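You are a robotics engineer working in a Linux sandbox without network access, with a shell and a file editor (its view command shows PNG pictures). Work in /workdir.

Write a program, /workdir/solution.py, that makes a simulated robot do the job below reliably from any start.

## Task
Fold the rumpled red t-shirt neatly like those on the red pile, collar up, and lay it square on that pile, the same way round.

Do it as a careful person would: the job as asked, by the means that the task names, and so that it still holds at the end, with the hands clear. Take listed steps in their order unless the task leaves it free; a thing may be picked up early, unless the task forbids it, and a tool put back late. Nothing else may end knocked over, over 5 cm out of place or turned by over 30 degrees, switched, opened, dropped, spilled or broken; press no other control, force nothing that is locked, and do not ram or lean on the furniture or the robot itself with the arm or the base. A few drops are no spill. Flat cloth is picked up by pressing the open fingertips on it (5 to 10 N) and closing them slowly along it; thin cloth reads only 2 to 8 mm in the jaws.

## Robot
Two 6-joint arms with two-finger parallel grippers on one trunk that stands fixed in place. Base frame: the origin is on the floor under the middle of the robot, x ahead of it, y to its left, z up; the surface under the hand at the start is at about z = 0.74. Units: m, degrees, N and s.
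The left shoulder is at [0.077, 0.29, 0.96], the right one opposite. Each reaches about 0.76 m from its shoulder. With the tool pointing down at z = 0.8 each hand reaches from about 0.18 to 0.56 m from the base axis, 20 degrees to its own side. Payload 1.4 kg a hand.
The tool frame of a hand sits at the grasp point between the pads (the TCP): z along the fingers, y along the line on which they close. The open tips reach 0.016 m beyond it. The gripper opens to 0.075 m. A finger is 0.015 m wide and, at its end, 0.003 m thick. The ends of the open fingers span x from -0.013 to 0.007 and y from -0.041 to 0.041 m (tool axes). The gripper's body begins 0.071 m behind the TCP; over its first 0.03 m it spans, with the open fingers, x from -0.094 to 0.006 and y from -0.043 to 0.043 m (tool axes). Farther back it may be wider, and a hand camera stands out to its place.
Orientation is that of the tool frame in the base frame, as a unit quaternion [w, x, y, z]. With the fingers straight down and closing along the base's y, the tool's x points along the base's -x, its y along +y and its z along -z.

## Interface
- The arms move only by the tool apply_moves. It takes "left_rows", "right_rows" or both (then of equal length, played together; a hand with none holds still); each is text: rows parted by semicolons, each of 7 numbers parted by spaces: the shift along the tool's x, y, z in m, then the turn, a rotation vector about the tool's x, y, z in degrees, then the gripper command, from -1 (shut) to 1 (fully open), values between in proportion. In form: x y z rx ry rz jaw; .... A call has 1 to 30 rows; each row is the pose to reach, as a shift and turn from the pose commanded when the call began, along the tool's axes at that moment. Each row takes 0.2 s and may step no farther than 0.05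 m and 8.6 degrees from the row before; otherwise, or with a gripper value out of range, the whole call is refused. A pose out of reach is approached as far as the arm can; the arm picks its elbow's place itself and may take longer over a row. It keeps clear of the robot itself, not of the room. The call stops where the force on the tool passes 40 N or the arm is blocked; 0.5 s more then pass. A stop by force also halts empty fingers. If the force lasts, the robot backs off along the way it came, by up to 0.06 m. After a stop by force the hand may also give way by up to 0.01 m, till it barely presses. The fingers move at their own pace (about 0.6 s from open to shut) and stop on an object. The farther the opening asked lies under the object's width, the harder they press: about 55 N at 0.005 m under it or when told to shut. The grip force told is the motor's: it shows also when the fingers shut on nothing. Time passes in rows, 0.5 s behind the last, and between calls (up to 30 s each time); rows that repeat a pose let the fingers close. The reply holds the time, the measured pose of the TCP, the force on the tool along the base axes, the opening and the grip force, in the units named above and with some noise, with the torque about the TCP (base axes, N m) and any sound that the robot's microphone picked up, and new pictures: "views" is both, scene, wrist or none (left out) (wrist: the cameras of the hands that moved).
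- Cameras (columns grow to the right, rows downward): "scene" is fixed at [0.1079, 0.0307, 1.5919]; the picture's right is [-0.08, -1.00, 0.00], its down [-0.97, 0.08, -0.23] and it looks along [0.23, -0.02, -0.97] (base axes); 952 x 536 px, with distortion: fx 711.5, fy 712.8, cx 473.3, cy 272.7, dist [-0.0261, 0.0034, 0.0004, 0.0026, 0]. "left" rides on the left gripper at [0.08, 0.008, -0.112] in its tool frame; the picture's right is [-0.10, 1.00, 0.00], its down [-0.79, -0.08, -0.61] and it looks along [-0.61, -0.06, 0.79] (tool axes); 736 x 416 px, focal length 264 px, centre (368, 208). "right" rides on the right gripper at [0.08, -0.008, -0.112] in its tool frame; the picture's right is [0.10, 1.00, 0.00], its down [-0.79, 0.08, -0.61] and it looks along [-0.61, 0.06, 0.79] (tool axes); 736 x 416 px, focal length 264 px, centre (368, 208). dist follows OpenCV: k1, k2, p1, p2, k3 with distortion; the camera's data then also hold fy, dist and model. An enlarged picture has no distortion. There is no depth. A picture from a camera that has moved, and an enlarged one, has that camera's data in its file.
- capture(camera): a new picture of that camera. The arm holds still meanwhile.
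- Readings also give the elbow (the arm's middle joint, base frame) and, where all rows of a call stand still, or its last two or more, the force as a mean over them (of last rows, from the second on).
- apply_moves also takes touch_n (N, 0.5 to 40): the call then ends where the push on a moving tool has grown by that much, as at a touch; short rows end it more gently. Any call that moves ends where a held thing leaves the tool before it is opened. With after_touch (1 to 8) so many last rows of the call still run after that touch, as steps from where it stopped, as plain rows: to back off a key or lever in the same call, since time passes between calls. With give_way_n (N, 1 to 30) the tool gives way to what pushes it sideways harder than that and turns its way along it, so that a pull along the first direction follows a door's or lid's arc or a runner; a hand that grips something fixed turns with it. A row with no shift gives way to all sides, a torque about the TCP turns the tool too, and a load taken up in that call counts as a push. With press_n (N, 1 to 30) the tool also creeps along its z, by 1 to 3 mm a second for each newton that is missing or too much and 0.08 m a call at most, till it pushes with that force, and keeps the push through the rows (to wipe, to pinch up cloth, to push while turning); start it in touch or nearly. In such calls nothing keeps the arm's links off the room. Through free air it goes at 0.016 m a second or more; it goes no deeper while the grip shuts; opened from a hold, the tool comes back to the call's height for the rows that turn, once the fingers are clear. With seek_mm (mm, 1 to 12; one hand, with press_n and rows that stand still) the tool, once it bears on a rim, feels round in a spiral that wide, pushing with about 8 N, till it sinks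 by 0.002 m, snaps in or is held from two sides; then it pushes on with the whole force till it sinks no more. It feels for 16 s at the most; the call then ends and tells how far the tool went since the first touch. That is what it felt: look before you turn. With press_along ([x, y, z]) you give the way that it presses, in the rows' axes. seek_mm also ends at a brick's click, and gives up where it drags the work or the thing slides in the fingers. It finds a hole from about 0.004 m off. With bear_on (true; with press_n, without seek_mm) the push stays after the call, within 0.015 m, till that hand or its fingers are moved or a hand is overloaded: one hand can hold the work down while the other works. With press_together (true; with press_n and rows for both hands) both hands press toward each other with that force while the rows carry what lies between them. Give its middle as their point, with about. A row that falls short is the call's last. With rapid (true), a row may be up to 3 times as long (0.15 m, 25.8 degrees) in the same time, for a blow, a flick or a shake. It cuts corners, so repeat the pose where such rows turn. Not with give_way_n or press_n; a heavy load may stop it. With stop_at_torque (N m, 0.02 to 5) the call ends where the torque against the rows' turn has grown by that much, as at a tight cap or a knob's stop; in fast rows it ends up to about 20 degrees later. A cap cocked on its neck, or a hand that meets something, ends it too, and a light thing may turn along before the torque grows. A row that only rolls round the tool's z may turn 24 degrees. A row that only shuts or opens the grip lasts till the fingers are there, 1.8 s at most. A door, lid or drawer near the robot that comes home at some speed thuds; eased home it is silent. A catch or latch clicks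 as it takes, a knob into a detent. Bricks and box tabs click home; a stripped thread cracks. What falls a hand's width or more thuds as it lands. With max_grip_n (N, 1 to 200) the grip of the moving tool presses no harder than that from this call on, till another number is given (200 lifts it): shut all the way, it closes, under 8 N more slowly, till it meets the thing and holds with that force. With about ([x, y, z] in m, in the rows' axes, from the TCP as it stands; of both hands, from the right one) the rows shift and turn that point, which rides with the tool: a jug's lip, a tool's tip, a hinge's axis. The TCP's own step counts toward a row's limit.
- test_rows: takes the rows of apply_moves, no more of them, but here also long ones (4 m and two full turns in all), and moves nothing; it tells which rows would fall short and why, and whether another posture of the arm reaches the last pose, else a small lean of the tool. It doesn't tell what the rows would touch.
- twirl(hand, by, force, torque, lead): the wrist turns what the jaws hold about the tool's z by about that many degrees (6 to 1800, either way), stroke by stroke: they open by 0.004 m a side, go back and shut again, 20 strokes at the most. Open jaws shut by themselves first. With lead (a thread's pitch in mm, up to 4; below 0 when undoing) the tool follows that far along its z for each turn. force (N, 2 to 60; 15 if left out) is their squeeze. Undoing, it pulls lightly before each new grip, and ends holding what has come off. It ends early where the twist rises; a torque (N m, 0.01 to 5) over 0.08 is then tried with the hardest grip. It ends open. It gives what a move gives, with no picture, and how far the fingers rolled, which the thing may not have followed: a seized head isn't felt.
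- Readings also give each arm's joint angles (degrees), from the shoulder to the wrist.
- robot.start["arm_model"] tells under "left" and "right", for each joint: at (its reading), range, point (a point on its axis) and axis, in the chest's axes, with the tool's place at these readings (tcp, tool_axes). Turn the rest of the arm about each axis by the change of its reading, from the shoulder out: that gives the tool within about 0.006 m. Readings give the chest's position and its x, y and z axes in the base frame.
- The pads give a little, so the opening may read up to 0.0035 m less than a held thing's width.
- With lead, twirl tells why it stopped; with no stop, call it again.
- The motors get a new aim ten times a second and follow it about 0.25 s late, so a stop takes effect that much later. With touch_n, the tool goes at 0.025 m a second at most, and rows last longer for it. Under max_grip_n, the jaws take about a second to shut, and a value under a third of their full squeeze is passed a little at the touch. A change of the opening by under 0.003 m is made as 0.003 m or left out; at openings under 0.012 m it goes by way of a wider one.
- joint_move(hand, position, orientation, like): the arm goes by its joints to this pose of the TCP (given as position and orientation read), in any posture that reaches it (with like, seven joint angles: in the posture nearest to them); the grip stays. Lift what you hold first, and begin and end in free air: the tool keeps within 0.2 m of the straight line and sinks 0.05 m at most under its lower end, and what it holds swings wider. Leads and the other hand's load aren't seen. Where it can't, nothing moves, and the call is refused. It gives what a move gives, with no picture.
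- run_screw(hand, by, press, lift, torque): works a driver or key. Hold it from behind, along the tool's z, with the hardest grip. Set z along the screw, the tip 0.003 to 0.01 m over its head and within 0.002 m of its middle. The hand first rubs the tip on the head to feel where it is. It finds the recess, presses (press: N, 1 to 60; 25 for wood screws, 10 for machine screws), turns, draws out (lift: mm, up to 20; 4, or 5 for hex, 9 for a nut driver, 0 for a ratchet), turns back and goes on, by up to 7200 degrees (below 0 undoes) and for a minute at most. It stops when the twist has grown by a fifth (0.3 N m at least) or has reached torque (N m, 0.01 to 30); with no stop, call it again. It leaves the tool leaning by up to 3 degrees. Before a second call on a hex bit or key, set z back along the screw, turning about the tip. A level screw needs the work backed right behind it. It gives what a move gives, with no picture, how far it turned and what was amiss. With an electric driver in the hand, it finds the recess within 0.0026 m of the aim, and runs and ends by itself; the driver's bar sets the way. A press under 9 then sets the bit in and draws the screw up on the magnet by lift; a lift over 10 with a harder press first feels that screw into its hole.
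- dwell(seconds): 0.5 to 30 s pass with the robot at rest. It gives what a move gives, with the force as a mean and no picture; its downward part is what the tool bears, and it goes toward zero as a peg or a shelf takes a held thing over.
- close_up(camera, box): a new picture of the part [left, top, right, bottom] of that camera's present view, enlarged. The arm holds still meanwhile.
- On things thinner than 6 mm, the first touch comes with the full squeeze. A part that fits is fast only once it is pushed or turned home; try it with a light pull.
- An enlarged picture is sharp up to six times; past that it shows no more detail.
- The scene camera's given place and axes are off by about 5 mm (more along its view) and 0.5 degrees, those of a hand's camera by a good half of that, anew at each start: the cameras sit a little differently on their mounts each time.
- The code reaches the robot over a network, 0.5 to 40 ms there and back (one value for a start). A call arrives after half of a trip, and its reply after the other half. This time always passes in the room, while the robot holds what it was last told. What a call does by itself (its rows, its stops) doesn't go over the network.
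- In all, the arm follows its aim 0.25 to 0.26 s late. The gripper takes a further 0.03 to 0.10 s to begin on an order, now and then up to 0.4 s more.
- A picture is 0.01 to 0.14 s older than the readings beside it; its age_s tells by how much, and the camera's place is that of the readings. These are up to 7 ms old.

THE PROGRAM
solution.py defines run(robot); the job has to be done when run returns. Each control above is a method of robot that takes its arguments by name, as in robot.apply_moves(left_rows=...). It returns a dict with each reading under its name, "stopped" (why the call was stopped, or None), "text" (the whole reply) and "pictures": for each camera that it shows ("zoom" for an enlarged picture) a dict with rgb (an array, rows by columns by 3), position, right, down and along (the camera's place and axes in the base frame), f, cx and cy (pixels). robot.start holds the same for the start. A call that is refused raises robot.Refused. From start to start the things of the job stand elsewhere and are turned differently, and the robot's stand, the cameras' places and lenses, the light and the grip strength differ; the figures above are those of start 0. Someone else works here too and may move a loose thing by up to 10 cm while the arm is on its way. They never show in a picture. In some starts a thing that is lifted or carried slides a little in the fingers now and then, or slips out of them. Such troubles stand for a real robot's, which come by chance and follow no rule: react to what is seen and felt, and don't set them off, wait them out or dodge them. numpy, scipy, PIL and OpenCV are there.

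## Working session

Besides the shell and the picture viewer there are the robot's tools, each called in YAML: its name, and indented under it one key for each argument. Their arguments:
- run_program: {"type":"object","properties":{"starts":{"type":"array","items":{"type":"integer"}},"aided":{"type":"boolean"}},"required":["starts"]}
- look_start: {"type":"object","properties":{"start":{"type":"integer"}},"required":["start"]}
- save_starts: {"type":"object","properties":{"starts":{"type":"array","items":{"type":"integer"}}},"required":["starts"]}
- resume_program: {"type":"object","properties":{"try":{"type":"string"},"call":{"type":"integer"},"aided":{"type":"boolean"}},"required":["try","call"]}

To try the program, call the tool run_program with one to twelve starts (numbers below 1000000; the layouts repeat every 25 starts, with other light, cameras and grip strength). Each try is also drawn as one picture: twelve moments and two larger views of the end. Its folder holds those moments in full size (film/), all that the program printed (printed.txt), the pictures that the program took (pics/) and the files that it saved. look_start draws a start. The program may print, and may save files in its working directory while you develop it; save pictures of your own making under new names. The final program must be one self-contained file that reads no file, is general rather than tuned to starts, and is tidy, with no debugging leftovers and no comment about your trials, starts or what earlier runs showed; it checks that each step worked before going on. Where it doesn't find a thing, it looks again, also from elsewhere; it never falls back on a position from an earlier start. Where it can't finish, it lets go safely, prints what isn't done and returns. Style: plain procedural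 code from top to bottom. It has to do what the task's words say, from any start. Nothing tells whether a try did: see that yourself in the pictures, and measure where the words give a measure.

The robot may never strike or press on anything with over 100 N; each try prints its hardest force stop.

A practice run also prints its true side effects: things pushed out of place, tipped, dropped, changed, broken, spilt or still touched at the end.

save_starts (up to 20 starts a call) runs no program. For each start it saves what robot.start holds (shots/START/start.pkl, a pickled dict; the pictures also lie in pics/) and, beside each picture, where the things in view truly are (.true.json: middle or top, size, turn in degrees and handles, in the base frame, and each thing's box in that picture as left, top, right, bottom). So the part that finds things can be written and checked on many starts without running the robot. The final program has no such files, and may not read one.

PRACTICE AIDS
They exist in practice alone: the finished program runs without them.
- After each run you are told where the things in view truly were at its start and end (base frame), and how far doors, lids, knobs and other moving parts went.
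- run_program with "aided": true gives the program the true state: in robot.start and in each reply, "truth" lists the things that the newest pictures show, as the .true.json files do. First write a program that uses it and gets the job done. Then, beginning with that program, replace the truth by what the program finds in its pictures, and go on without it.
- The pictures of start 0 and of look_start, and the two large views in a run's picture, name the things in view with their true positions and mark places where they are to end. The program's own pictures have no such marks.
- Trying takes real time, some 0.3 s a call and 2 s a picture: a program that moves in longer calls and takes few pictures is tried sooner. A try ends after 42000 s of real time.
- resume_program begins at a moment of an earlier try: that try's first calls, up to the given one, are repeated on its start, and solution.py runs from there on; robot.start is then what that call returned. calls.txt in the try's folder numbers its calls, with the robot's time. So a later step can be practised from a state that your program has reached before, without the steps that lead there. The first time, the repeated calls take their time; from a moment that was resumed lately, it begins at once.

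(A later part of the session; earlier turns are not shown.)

```bash
cd /workdir && wc -l src/* && cat src/a_head* src/b_arm*
```

```text
  114 src/a_head.py
  125 src/b_arm.py
  156 src/c_move.py
  163 src/d_see.py
  183 src/e_find.py
  262 src/f_plan.py
  371 src/g_steps.py
 1374 total
"""Folds the rumpled t-shirt like those on the pile and lays it on that pile.

The shirt is opened and smoothed by hanging it from both hands and drawing it onto the table: by its
cuffs, then by its hem. Hung from one fold line and laid down to and fro, it becomes a strip with
both sides turned under. Lifted across its middle, the strip doubles, and so it is laid on the pile.
Every step is chosen from a fresh look at the shirt, so a step that fails is made good.
"""
import cv2
import numpy as np
from scipy.spatial import cKDTree
from scipy.spatial.transform import Rotation
from scipy.stats import theilslopes

# The robot. A pose is: fingertip x, y, z, yaw, lean toward x, lean toward y, opening.
HANDS = ("left", "right")
SIDE = {"left": 1, "right": -1}
BASE = {"left": np.array([0.06, 0.3, 0.96]), "right": np.array([0.06, -0.3, 0.96])}
JOINT_LOW = np.array([-148, -88, 20, -88, 2, -118])
JOINT_HIGH = np.array([173, 118, 175, 88, 178, 118])
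RADII = np.array([0.015, 0.035, 0.06, 0.025, 0.04, 0.04, 0.05, 0.045, 0.055, 0.065, 0.05])
TIP = 0.017
EMPTY_JAWS = 0.0012
HEM_LAYERS = 0.0021
TWO_LAYERS = 0.0028
FOUR_LAYERS = 0.0057
PARKS = {"left": (0.2, 0.56), "right": (0.14, -0.58)}
TURNS = np.arange(-3, 4) * 0.75
LEANS = np.array([(x, y) for x in range(-80, 81, 10) for y in range(-80, 81, 10) if np.hypot(x, y) < 87], float)

# The table and the shirts. Places on a shirt are reckoned from the hull of its printed boat.
TABLE = 0.74
TABLE_SIZE = np.array([0.55, 0.9])
PILE_TO_TABLE_MIDDLE = (0.06, 0.3)
PILE_HEIGHT = 0.042
FOLDED_SIZE = np.array([0.222, 0.182])
HALF_BODY = 0.157
STRIP_WIDTH = 0.16
TOLERANCE = 0.025
HULL_TO_MIDDLE = 0.08
PRINT_AREA = 0.0036

# Ways to lay down cloth that hangs from both hands, reckoned from where the hands end: (toward the
# cloth, to the left). A path's places are: toward the cloth, height, and how much higher one hand is.
BY_CORNERS = {"span": 0.37, "path": [(0.325, 0.4, 0.04), (0.28, 0.32, 0.04), (0.1, 0.125, 0.02), (0, 0.03, -0.02)],
              "covers": [(-0.03, 0.2), (-0.01, -0.18), (0.1, -0.18), (0.22, 0.19), (0.22, -0.1), (0.35, 0)]}
BY_CUFFS = {"span": 0.42, "path": [(0.33, 0.36, 0), (0.31, 0.29, 0), (0.08, 0.09, 0), (0, 0.02, 0)],
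            "covers": [(q, k * t) for q, t in ((-0.06, 0.05), (-0.04, 0.21), (0.05, 0.22), (0.17, 0.16), (0.3, 0.15)) for k in (1, -1)]}
BY_HEM = {"span": 0.29, "path": [(0.435, 0.44, 0), (0.415, 0.395, 0), (0.21, 0.21, 0), (0.06, 0.06, 0), (0, 0.014, 0)],
          "covers": [(q, k * t) for q, t in ((0, 0.14), (0.12, 0.16), (0.25, 0.2), (0.35, 0.18), (0.4, 0.06)) for k in (1, -1)]}
BY_COLLAR = dict(BY_HEM, span=0.12, covers=[(q, t) for q in (0, 0.13, 0.26, 0.4) for t in (-0.12, 0.12)])
BY_FOLD = {"span": 0.11, "path": [(0.21, 0.3, 0), (0.205, 0.19, 0), (0.03, 0.05, 0), (0, 0.02, 0)],
           "covers": [(q, t) for q in (-0.04, 0.09, 0.22) for t in (-0.13, 0.13)]}
TO_AND_FRO = {"span": 0.38, "path": [(-0.04, 0.335, 0), (-0.03, 0.3, 0), (0.12, 0.155, 0.02), (0.215, 0.145, 0.02),
                                     (0.15, 0.14, 0.02), (0.035, 0.045, 0), (0, 0.018, 0)],
              "covers": [(q, t) for q in (-0.025, 0.18) for t in np.linspace(-0.22, 0.22, 9)]}
ONTO_PILE = [(0.115, 0.275), (0.112, 0.228), (0.03, 0.168), (-0.052, 0.088), (-0.086, 0.054)]

# Charts are views from straight above, in which each cell holds what is seen there.
CELL = 0.002
GRID = np.stack(np.meshgrid(np.arange(0.1, 0.95, CELL), np.arange(-0.8, 0.8, CELL), indexing="ij"), -1)
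UNSEEN, OTHER, BLUE, PALE, RED = range(5)

state = {}
import os, re, time, pickle  # dbg
np.set_printoptions(precision=3, suppress=True, linewidth=200)  # dbg
T0 = time.time()  # dbg
def dbg(*a): print(f"[{time.time()-T0:.0f}|{state['reply'].get('time_s')}]", *a, file=open("log.txt", "a"))  # dbg
def which(): return int(re.search(r"start(\d+)", os.getcwd()).group(1))  # dbg
def V(name): return {**dict(inset=0.03, width=0.16, more=0, redo=0, upper=0.213), **VARIANTS.get(int(os.environ.get("VAR", which() // 100 % 10)), {})}[name]  # dbg
VARIANTS = {7: dict(redo=1), 9: dict(inset=0.04)}  # dbg
def keep(name, **k): state["kept"] = state.get("kept", 0) + 1; pickle.dump(dict(k, state={a: b for a, b in state.items() if a not in ("robot", "last")}), open(f"k{state['kept']:02d}_{name}.pkl", "wb"))  # dbg


# ---------------------------------------------------------------- plane geometry

def unit(v):
    v = np.asarray(v, float)
    return v / (length(v)[..., None] + 1e-12)


def length(v):
    return np.sqrt(np.einsum("...i,...i", v, v))


def way(angle):
    return np.stack([np.cos(np.radians(angle)), np.sin(np.radians(angle))], -1)


def heading(v):
    return np.degrees(np.arctan2(v[..., 1], v[..., 0]))


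def wrap(angle, period=360):
    return (angle + period / 2) % period - period / 2


def into(frame, points):
    """Points as (ahead, to the left) in a frame, which is (x, y, heading)."""
    return (points - frame[:2]) @ way([frame[2], frame[2] + 90]).T


def out_of(frame, points):
    return frame[:2] + np.asarray(points) @ way([frame[2], frame[2] + 90])


def inside(frame, size, points):
    """How far the points lie inside the rectangle of that size around the frame."""
    margins = size / 2 - np.abs(into(frame, points))
    return np.minimum(margins[..., 0], margins[..., 1])


def bearing(hand, point):
    return heading(point[..., :2] - BASE[hand][:2])


# ---------------------------------------------------------------- the arms' postures

def tool_axes(poses):
    angles = np.radians(np.atleast_2d(poses)[:, 3:6])
    zero = np.zeros(len(angles))
    lean = Rotation.from_rotvec(np.c_[angles[:, 2], -angles[:, 1], zero])
    yaw = Rotation.from_rotvec(np.c_[zero, zero, angles[:, 0]])
    return lean.as_matrix() @ yaw.as_matrix() * [-1, 1, -1]


def measured(hand):
    reply = state["reply"]
    axes = Rotation.from_quat(np.roll(reply[hand + "_orientation"], -1)).as_matrix()
    lean = unit(axes[:2, 2]) * np.degrees(np.arccos(np.clip(-axes[2, 2], -1, 1)))
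    pose = np.r_[reply[hand + "_position"] + TIP * axes[:, 2], 0, lean, reply[hand + "_width"]]
    yaw = -heading((tool_axes(pose)[0].T @ axes)[:, 0])
    pose[3] = bearing(hand, pose) + wrap(yaw - bearing(hand, pose))
    return pose


def arm_shape(hand, poses):
    """The room left in the joints, as a length, and the centres of balls that cover hand and arm."""
    poses = np.atleast_2d(poses)
    axes, tip, up = tool_axes(poses), poses[:, :3], np.array([0, 0, 1.0])
    wrist = tip - axes @ [0.044, 0, 0.1665 + TIP]
    out = unit((wrist - BASE[hand]) * [1, 1, 0])
    across = np.cross(up, out)
    pitch = np.arctan2((axes[:, :, 2] * out).sum(1), axes[:, 2, 2]) % (2 * np.pi)
    link = out * np.sin(pitch)[:, None] + up * np.cos(pitch)[:, None]
    motor = np.cross(link, across)
    shoulder, knuckle = BASE[hand] + 0.02 * out, wrist - 0.0738 * link
    span = length(knuckle - shoulder)
    bend = np.arccos(np.clip((span**2 - 0.264**2 - 0.2522**2) / (2 * 0.264 * 0.2522), -1, 1))
    swing = np.arctan2(((knuckle - shoulder) * out).sum(1), knuckle[:, 2] - shoulder[:, 2])
    swing -= np.arctan2(0.2522 * np.sin(bend), 0.264 + 0.2522 * np.cos(bend))
    elbow = shoulder + 0.264 * (out * np.sin(swing)[:, None] + up * np.cos(swing)[:, None])
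    roll = np.arctan2(-(axes[:, :, 1] * motor).sum(1), -(axes[:, :, 0] * motor).sum(1))
    joints = np.degrees(np.c_[-SIDE[hand] * np.arctan2(out[:, 1], out[:, 0]), swing, bend + 0.24,
                              pitch - swing - bend - 0.24, np.arccos((axes[:, :, 2] * across).sum(1)), roll])
    slack = np.minimum(np.minimum(joints - JOINT_LOW, JOINT_HIGH - joints).min(1) / 500, 0.512 - span)
    balls = [tip + axes @ p for p in ([0, 0, -0.015], [-0.02, 0, -0.06], [-0.044, 0, -0.105], [0.08, 0, -0.133])]
    balls += [wrist, wrist + 0.062 * motor] + [knuckle + k * (elbow - knuckle) for k in (0, 0.33, 0.66, 1)]
    return slack, np.stack(balls + [(elbow + shoulder) / 2], 1)


def from_wall(points):
    """How far points lie before the wall behind the table. Till the table is found, the arms stay near."""
    if "table" not in state:
        return 0.62 - points[..., 0]
    return TABLE_SIZE[0] / 2 - (points[..., :2] - state["table"][:2]) @ way(state["table"][2])


def clearance(hand, poses):
    """How far each pose is from a joint's end, the wall, the table, the pile and the robot's own body."""
    slack, balls = arm_shape(hand, poses)
    wall = from_wall(balls) - RADII - 0.015
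    trunk = length(np.maximum(np.abs(balls) - [0.163, 0.42, 0.85], 0)) - RADII
    table = balls[:, 2:, 2] - TABLE - RADII[2:] * 0.8
    if "pile" in state:
        beside = np.maximum(-inside(state["pile"], FOLDED_SIZE, balls[:, 2:, :2] - state["offset"]), 0)
        table = np.minimum(table, np.hypot(beside, balls[:, 2:, 2] - TABLE - PILE_HEIGHT) - RADII[2:])
    post = balls[:, :6] - BASE[hand]
    post[..., 2] = np.maximum(post[..., 2] - 0.2, 0)
    post = length(post) - RADII[:6] - 0.055
    return np.minimum(slack, np.concatenate([wall, trunk, table, post], 1).min(1))


def arms_apart(left, right):
    """The gaps between two arms, given as their balls."""
    return (length(left[..., :, None, :] - right[..., None, :, :]) - RADII - RADII[:, None]).min((-2, -1))


def leaned(hand, poses, room=0.004):
    """The poses, each with the least further lean that makes it reachable."""
    further = np.arange(-60, 96, 5.0)
    tries = np.repeat(poses[:, None], len(further), 1)
    tries[..., 4:6] += further[:, None] * way(bearing(hand, poses))[:, None]
    found = clearance(hand, tries.reshape(-1, 7)).reshape(len(poses), -1)
    return tries[np.arange(len(poses)), np.argmax(np.minimum(found, room) - np.abs(further) * 2e-5, 1)]


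def postures(hand, wish, level, before, give):
    """Poses at the wished fingertip place, with their costs. Level ones set both fingertips down at once.

    However a hand leans, its jaws are to close across the wished yaw, give or take so many degrees.
    """
    usual = bearing(hand, wish) if before is None else before[hand][3]
    wish = np.r_[wish[:3], usual + wrap(wish[3] - usual), wish[4:]]
    yaws = wish[3] + give * TURNS
    leans = np.arange(-35, 41, 5.0)[:, None] * way(yaws)[:, None] if level else np.tile(LEANS, (len(yaws), 1, 1))
    poses = np.tile(wish, (*leans.shape[:2], 1))
    poses[..., 3], poses[..., 4:6] = yaws[:, None], leans
    poses = poses.reshape(-1, 7)
    cost = length((poses - wish)[:, 3:6] / [give, 35, 35]) ** 2
    askew = poses[:, 3] - heading(poses[:, 4:6])
    roll = wrap(heading(way(askew) * np.c_[np.cos(np.radians(length(poses[:, 4:6]))), np.ones(len(poses))]) - askew)
    poses[:, 3] += roll
    cost += (roll / 40) ** 2 + np.maximum(0.015 - clearance(hand, poses), 0) * 1500
    cost += np.maximum(np.abs(poses[:, 3] - bearing(hand, wish)) - 120, 0)
    if before is not None:
        cost += length((poses - before[hand])[:, 4:6] / 70) ** 2
    best = np.argsort(cost)[:70]
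    return poses[best], cost[best]


def stance(wishes, level=False, before=None, give=20):
    """Reachable poses for one hand or both, as like the wished ones as may be, and how awkward they are."""
    found = {hand: postures(hand, wish, level, before, give) for hand, wish in wishes.items()}
    if len(found) == 1:
        return {hand: poses[0] for hand, (poses, _) in found.items()}, min(cost[0] for _, cost in found.values())
    (left, left_cost), (right, right_cost) = found["left"], found["right"]
    gap = arms_apart(arm_shape("left", left)[1][:, None], arm_shape("right", right)[1])
    cost = left_cost[:, None] + right_cost + np.maximum(0.015 - gap, 0) * 1500
    i, j = np.unravel_index(np.argmin(cost), cost.shape)
    return {"left": left[i], "right": right[j]}, cost[i, j]


def stances(all_wishes, give=20):
    """The legs of a move through these wishes, with postures that follow smoothly on one another."""
    legs = [present()]
    for wishes in all_wishes:
        legs.append(dict(stance(wishes, before=legs[-1], give=give)[0], step=0.04))
    return legs[1:]
```

```bash
cd /workdir && cat src/c_move* src/d_see*
```

```text
# ---------------------------------------------------------------- moving

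def play(paths, rapid=False):
    """Sends the hands along their paths, a pose a row. Tells whether they got to the end."""
    for hand, path in paths.items():  # dbg
        if clearance(hand, path).min() < 0: dbg("!! tight", hand, path[clearance(hand, path).argmin()], clearance(hand, path).min().round(3))  # dbg
    if least_gap(paths) < 0.003: dbg("!! arms", least_gap(paths).round(3))  # dbg
    for first in range(0, len(next(iter(paths.values()))), 30):
        rows = {}
        for hand, path in paths.items():
            part = np.vstack([state[hand], path[first:first + 30]])
            axes = tool_axes(part)
            tcp = part[:, :3] - TIP * axes[:, :, 2]
            turn = np.degrees(Rotation.from_matrix(axes[0].T @ axes).as_rotvec())
            numbers = np.c_[(tcp - tcp[0]) @ axes[0], turn, np.clip(part[:, 6] / 0.0375 - 1, -1, 1)]
            rows[hand + "_rows"] = ";".join(" ".join(f"{v:.5f}" for v in row) for row in numbers[1:])
        try:
            reply = state["reply"] = state["robot"].apply_moves(rapid=rapid, **rows)
        except state["robot"].Refused as refusal:
            print("A move was refused:", refusal)
            return False
        cut_short = reply["stopped"] or "out of reach" in reply["text"] or "now the measured one" in reply["text"]
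        for hand, path in paths.items():
            end = path[first:first + 30][-1]
            state[hand] = np.r_[measured(hand)[:6], state[hand][6]] if cut_short else end
        dbg("   ", *[f"|{h[0]} {measured(h)[:3]} {measured(h)[3:6].round()} e={((measured(h) - state[h])[:3] * 1000).round()} F={reply[h + '_contact_force']} w={reply[h + '_width']}" for h in paths], [l for l in reply["text"].split("\n") if l and not l.startswith(("time_s", "left_", "right_", "chest", "left joints", "right joints"))] or "")  # dbg
        if cut_short:
            return False
    return True


def route(legs):
    """Cuts legs into rows. A leg maps hands to their next poses, and may give the "step" of a row."""
    paths = {hand: [state[hand]] for hand in HANDS if any(hand in leg for leg in legs)}
    limits = []
    for leg in legs:
        step = leg.get("step", 0.044)
        turn = 7.5 * max(step / 0.044, 1)
        ways = {hand: leg.get(hand, path[-1]) - path[-1] for hand, path in paths.items()}
        count = int(max(max(length(w[:3]) / step, length(w[3:6]) / turn) for w in ways.values()) + 0.99) or 1
        limits += [1.1 * turn] * count
        for hand, path in paths.items():
            path.extend(leaned(hand, path[-1] + np.outer(np.arange(1, count + 1) / count, ways[hand])))
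    turns = [Rotation.from_matrix(tool_axes(path)) for path in paths.values()]
    parts = (np.degrees(np.max([(t[:-1].inv() * t[1:]).magnitude() for t in turns], 0)) // limits + 1).astype(int)
    times = np.concatenate([k + np.arange(1, n + 1) / n for k, n in enumerate(parts)])
    return {hand: np.stack([np.interp(times, np.arange(len(path)), column) for column in np.transpose(path)], 1)
            for hand, path in paths.items()}


def least_gap(paths):
    return arms_apart(*[arm_shape(hand, paths.get(hand, state[hand]))[1] for hand in HANDS]).min()


def move(*legs):
    return play(route(legs))


def pose_at(point, height, yaw, opening=0.0, lean=(0, 0)):
    """A pose over a place on the charts, which lie a little off from where the hands reckon they are."""
    if inside(state["pile"], FOLDED_SIZE, point) > -0.03 and height > 0:
        height = max(height, PILE_HEIGHT + 0.012)
    point = point - max(0.035 - from_wall(point), 0) * way(state["table"][2])
    return np.r_[point + state["offset"], TABLE + height, yaw, lean, opening]


def raised(poses, by, opening=None):
    return {hand: np.r_[p[:2], p[2] + by, p[3:6], p[6] if opening is None else opening] for hand, p in poses.items()}


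def present(hands=HANDS):
    return {hand: state[hand] for hand in hands}


def travel(goals, first=()):
    """Swings empty hands round their shoulders to the goals, clear above all that lies on the table."""
    legs = [{} for _ in range(4)]
    for hand, goal in goals.items():
        ends = np.array([first[-1].get(hand, state[hand]) if first else state[hand], goal])
        radii, angles = length(ends[:, :2] - BASE[hand][:2]), bearing(hand, ends)
        far = length(ends[1, :2] - ends[0, :2]) > 0.06
        for leg, share, least in zip(legs, (0, 0.33, 0.67, 1), (0.1, 0.15, 0.15, 0.1)):
            blend = np.array([1 - share, share])
            leg[hand] = blend @ ends
            leg[hand][:3] = *(BASE[hand][:2] + blend @ radii * way(blend @ angles)), max(leg[hand][2], TABLE + least * far)
    found = []
    for order in ([HANDS], [["left"], ["right"]], [["right"], ["left"]])[:2 * len(goals) - 1]:
        swing = [dict({h: leg[h] for h in hands if h in leg}, step=0.075) for hands in order for leg in legs]
        found.append(route([*first, *swing, goals]))
        if least_gap(found[-1]) > 0.003:
            break
    return play(max(found, key=lambda paths: round(least_gap(paths), 3)), rapid=True)


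def park(first=()):
    """Takes both arms out of the scene camera's view of the table."""
    goals = {}
    for hand in HANDS:
        place = np.array(PARKS[hand])
        if length(state[hand][:2] - place) > 0.02:
            roll = np.clip(state[hand][3] - bearing(hand, place), -70, 70)
            goals[hand] = np.r_[place, TABLE + 0.22, bearing(hand, place) + roll, 0, 0, 0.035]
    if goals and not travel(goals, first):
        for hand in goals:
            travel({hand: goals[hand]})
    for hand in goals:
        if length((measured(hand) - state[hand])[:6] / [1, 1, 1, 300, 300, 300]) > 0.02:
            dbg("!! resync", hand, measured(hand) - state[hand])  # dbg
            state[hand] = np.r_[measured(hand)[:6], state[hand][6]]


def let_go():
    """Opens the fingers a little where they are, draws them out of the cloth and parks the arms."""
    shut = present([hand for hand in HANDS if state[hand][6] == 0])
    legs = [raised(shut, by, 0.028) for by in (0.003, 0.006, 0.055) if shut]
    for hand in shut:
        legs[-1][hand][:2] -= 0.04 * tool_axes(shut[hand])[0, :2, 2]
    park(legs)


def holds(hand):
    return state[hand][6] == 0 and EMPTY_JAWS < state["reply"][hand + "_width"] < 0.02


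def pinch(goals, force):
    """Presses the open fingertips on the cloth at the goals and shuts them along it. Gives the heights of the touches."""
    lags = {hand: (measured(hand) - state[hand])[2] for hand in goals}
    lags = {hand: lag - np.clip(lag, -0.002, 0.002) for hand, lag in lags.items()}
    if not move(raised(goals, 0.024), dict(raised(goals, 0.002), step=0.0075)):
        return {}
    for _ in range(6):
        pushes = {h: state["reply"][h + "_contact_force"][2] + 1500 * ((measured(h) - state[h])[2] - lags[h]) for h in goals}
        deeper = {h: state[h] - np.eye(7)[2] * np.clip((force - pushes[h]) / 2500, 0.002, 0.005) for h in goals if pushes[h] < force}
        if not deeper or not move(deeper):
            break
    heights = {hand: measured(hand)[2] - TABLE for hand in goals}
    shut = raised(present(goals), -0.001, 0)
    for pose in shut.values():
        pose[:2] -= 0.002 * way(pose[3])
    move(shut, shut, raised(shut, 0.002))
    if any(state["reply"][hand + "_width"] > 0.009 for hand in goals):
        move(present(goals))
    return heights


def tauten(most):
    """Draws the hands apart till the cloth between them holds them back, and gives their distance."""
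    while True:
        across = (state["left"] - state["right"])[:3]
        span = length((measured("left") - measured("right"))[:3])
        if length(across) - span > 0.009 or length(across) > most:
            return span
        if not move({hand: state[hand] + np.r_[SIDE[hand] * 0.01 * unit(across), 0, 0, 0, 0] for hand in HANDS}):
            return span


# ---------------------------------------------------------------- pictures

def disc(radius):
    return cv2.getStructuringElement(cv2.MORPH_ELLIPSE, (2 * radius + 1, 2 * radius + 1))


def grown(mask, radius):
    return cv2.dilate(mask.astype(np.uint8), disc(radius)) > 0


def shrunk(mask, radius):
    return cv2.erode(mask.astype(np.uint8), disc(radius), borderValue=0) > 0


def patches(mask, least_area):
    """The connected parts of a chart's mask with their holes filled, the largest first."""
    borders = cv2.findContours(mask.astype(np.uint8), cv2.RETR_EXTERNAL, cv2.CHAIN_APPROX_SIMPLE)[0]
    borders = sorted((b for b in borders if cv2.contourArea(b) * CELL**2 > least_area), key=cv2.contourArea)
    return [cv2.fillPoly(np.zeros(mask.shape, np.uint8), [b], 1) > 0 for b in borders[::-1]]


def area(mask):
    return np.count_nonzero(mask) * CELL**2


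def value_at(chart, points):
    cells = np.clip(np.rint((points - GRID[0, 0]) / CELL).astype(int), 0, np.array(chart.shape) - 1)
    return chart[cells[..., 0], cells[..., 1]]


def camera_axes(picture):
    return np.array([picture["right"], picture["down"], picture["along"]])


def project(picture, points):
    """The column, row and depth at which points appear in a picture."""
    x, y, depth = np.moveaxis(((points - picture["position"]) @ camera_axes(picture).T).astype(np.float32), -1, 0)
    x, y = (np.clip(v / np.maximum(depth, 1e-4), -2, 2) for v in (x, y))
    k1, k2, p1, p2, k3 = picture.get("dist", np.zeros(5))
    r = x * x + y * y
    gain = 1 + r * (k1 + r * (k2 + r * k3))
    x, y = x * gain + 2 * p1 * x * y + p2 * (r + 2 * x * x), y * gain + p1 * (r + 2 * y * y) + 2 * p2 * x * y
    return picture["f"] * x + picture["cx"], picture.get("fy", picture["f"]) * y + picture["cy"], depth


def from_above(picture, image, height):
    """An image of the picture's size, charted as if all in it lay at that height over the table."""
    columns, rows, _ = project(picture, np.dstack([GRID, np.full(GRID.shape[:2], TABLE + height)]))
    return cv2.remap(image, columns.astype(np.float32), rows.astype(np.float32), cv2.INTER_NEAREST)


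def behind_gripper(column, row, opening):
    """By how many pixels a place in a hand's picture lies within the outline of its own gripper."""
    halves = np.array([-150, 14, 52, 90, 160]) + opening * np.array([-900, 950, 1350, 1700, 700])
    return np.minimum(np.interp(row, [0, 160, 225, 285, 310], halves) - np.abs(column - 368), row - 160)


def sort_colours(picture, camera):
    """What each pixel shows. The shirt's front is red; its back and its sleeves are pale."""
    red, green, blue = np.moveaxis(np.log(cv2.GaussianBlur(picture["rgb"].astype(np.float32), (0, 0), 1) + 4), -1, 0)
    redness = red - green - 0.55 * (green - blue)
    kinds = np.full(red.shape, OTHER, np.uint8)
    cloth = redness > 0.2 + np.maximum(green - blue - 0.4, 0) + 0.5 * np.maximum(3.4 - red, 0)
    if cloth.any():
        kinds[cloth] = PALE
        kinds[cloth & (cv2.blur(redness, (3, 3)) > 0.72 * np.percentile(redness[cloth], 70))] = RED
    kinds[blue - green > 0.03] = BLUE
    for hand in HANDS:
        if hand == camera:
            kinds[behind_gripper(*np.indices(kinds.shape)[::-1], state["reply"][hand + "_width"]) > 0] = UNSEEN
            continue
        for column, row, depth, radius in zip(*project(picture, arm_shape(hand, measured(hand))[1][0]), RADII):
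            if depth > 0.08:
                cv2.circle(kinds, (int(column), int(row)), int(picture["f"] * (radius + 0.012) / depth), UNSEEN, -1)
    return kinds


def take_picture(camera):
    picture = dict(state["robot"].capture(camera=camera)["pictures"][camera])
    picture["kinds"] = sort_colours(picture, camera)
    if camera == "scene": state["scene"] = {k: v for k, v in picture.items() if k not in ("rgb", "kinds")}  # dbg
    state["last"] = picture  # dbg
    return picture


def chart_of(picture, height=0.006):
    return from_above(picture, picture["kinds"], height)


def overlook(hand, frame, size):
    """A pose from which the hand's camera sees a rectangle on the table, from as nearly above it as it can."""
    place, view, focal = state["mounts"][hand]
    leans = LEANS[length(LEANS) < 65]
    yaws = bearing(hand, frame) + np.arange(-105, 106, 15)
    poses = np.array([(0, 0, 0, yaw, *lean, 0) for yaw in yaws for lean in leans])
    axes = tool_axes(poses)
    marks = out_of(frame, [size * (i, j) for i in np.linspace(-0.5, 0.5, 5) for j in np.linspace(-0.5, 0.5, 5)])
    found = []
    for back, height in ((0, 0.42), (0.07, 0.42), (0.14, 0.4), (0.21, 0.38)):
        eye = np.r_[out_of(frame, [-back, 0]), TABLE + height]
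        x, y, depth = np.moveaxis((np.c_[marks, np.full(len(marks), TABLE + 0.04)] - eye) @ axes @ view.T, -1, 0)
        column, row = 368 + focal * x / np.maximum(depth, 0.01), 208 + focal * y / np.maximum(depth, 0.01)
        free = np.min([-behind_gripper(column, row, 0), row, 416 - row, 350 - np.abs(column - 368)], (0, 2))
        poses[:, :3] = eye - axes @ place
        cost = np.maximum(22 - free, 0) / 5 + np.maximum(0.015 - clearance(hand, poses), 0) * 2000 + back * 15
        cost += length(poses[:, 4:6]) / 60 + np.abs(poses[:, 3] - state[hand][3]) / 200
        found.append((cost.min(), poses[cost.argmin()].copy()))
    return min(found, key=lambda f: f[0])[1]


def edges(mask, seen):
    """The (row, column) places along a mask's edge where both sides are seen, and the way outward at each."""
    soft = cv2.GaussianBlur(mask.astype(np.float32), (0, 0), 1.2)
    at = np.nonzero((soft > 0.5) & ~shrunk(soft > 0.5, 1) & shrunk(seen, 5))
    outward = -unit(np.stack([slope[at] for slope in np.gradient(soft)], -1))
    return np.stack(at, -1) + outward / 2, outward


def corrected(picture, tip, error):
    """A hand's picture with its camera turned about the fingertips and shifted."""
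    turn = Rotation.from_rotvec(error[3:]).as_matrix()
    axes = {name: turn @ picture[name] for name in ("right", "down", "along")}
    return dict(picture, position=tip + turn @ (picture["position"] - tip) + error[:3], **axes)


def landing(picture, pixels):
    """Where the rays through (row, column) places meet cloth that lies on the table."""
    slopes = (pixels[:, ::-1] - [picture["cx"], picture["cy"]]) / picture["f"]
    rays = np.c_[slopes, np.ones(len(slopes))] @ camera_axes(picture)
    return picture["position"][:2] + rays[:, :2] * (picture["position"][2] - TABLE - 0.006) / np.maximum(-rays[:, 2:], 0.01)


def register(hand, picture, chart):
    """Fits the cloth's edges in a hand's picture to the chart: the hand's error, and the share of edges that fit."""
    cells, normals = edges(chart >= PALE, chart != UNSEEN)
    marks = GRID[0, 0] + cells * CELL
    pixels, outward = edges(picture["kinds"] >= PALE, picture["kinds"] != UNSEEN)
    tip, eye = measured(hand)[:3], picture["position"]
    spots = landing(picture, pixels)
    steep = length(spots - eye[:2]) < 2.5 * (eye[2] - TABLE)
    chosen = np.flatnonzero(steep & (inside(state["pile"], FOLDED_SIZE, spots) < -0.06))[::2]
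    expected, spread = np.r_[-state["offset"], 0, 0, 0, 0], np.array([state["doubt"]] * 2 + [0.004] + [0.05] * 3)
    if len(chosen) < 30 or len(marks) < 30:
        return expected, 0
    pixels, outward, error = pixels[chosen], outward[chosen], expected
    tree = cKDTree(np.c_[marks, 0.02 * normals])
    for gate in np.geomspace(0.03, 0.004, 14):
        spots = landing(corrected(picture, tip, error), pixels)
        steps = landing(corrected(picture, tip, error), pixels + outward) - spots
        nearest = tree.query(np.c_[spots, 0.02 * unit(steps)])[1]
        normal, miss = normals[nearest], spots - marks[nearest]
        charted = value_at(chart, spots) != UNSEEN
        slant = np.abs((normal * (spots - eye[:2])).sum(1)) / (eye[2] - TABLE)
        weight = charted * np.sqrt(np.minimum(length(steps), 0.002) / 0.01) / (0.0015 + 0.004 * slant + 0.01 * length(spots - tip[:2]))
        weight /= 1 + (length(miss) / gate) ** 2
        moved = [landing(corrected(picture, tip, error + 1e-4 * e), pixels) - spots for e in np.eye(6)]
        slopes = (np.array(moved) * normal).sum(-1).T / 1e-4
        system = np.vstack([slopes * weight[:, None], np.diag(1 / spread)])
        wanted = np.r_[-(miss * normal).sum(1) * weight, (expected - error) / spread]
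        error = error + np.linalg.lstsq(system, wanted, rcond=None)[0]
    return error, np.count_nonzero(charted & (length(miss) < 0.005 + 0.006 * slant)) / max(np.count_nonzero(charted), 30)
```

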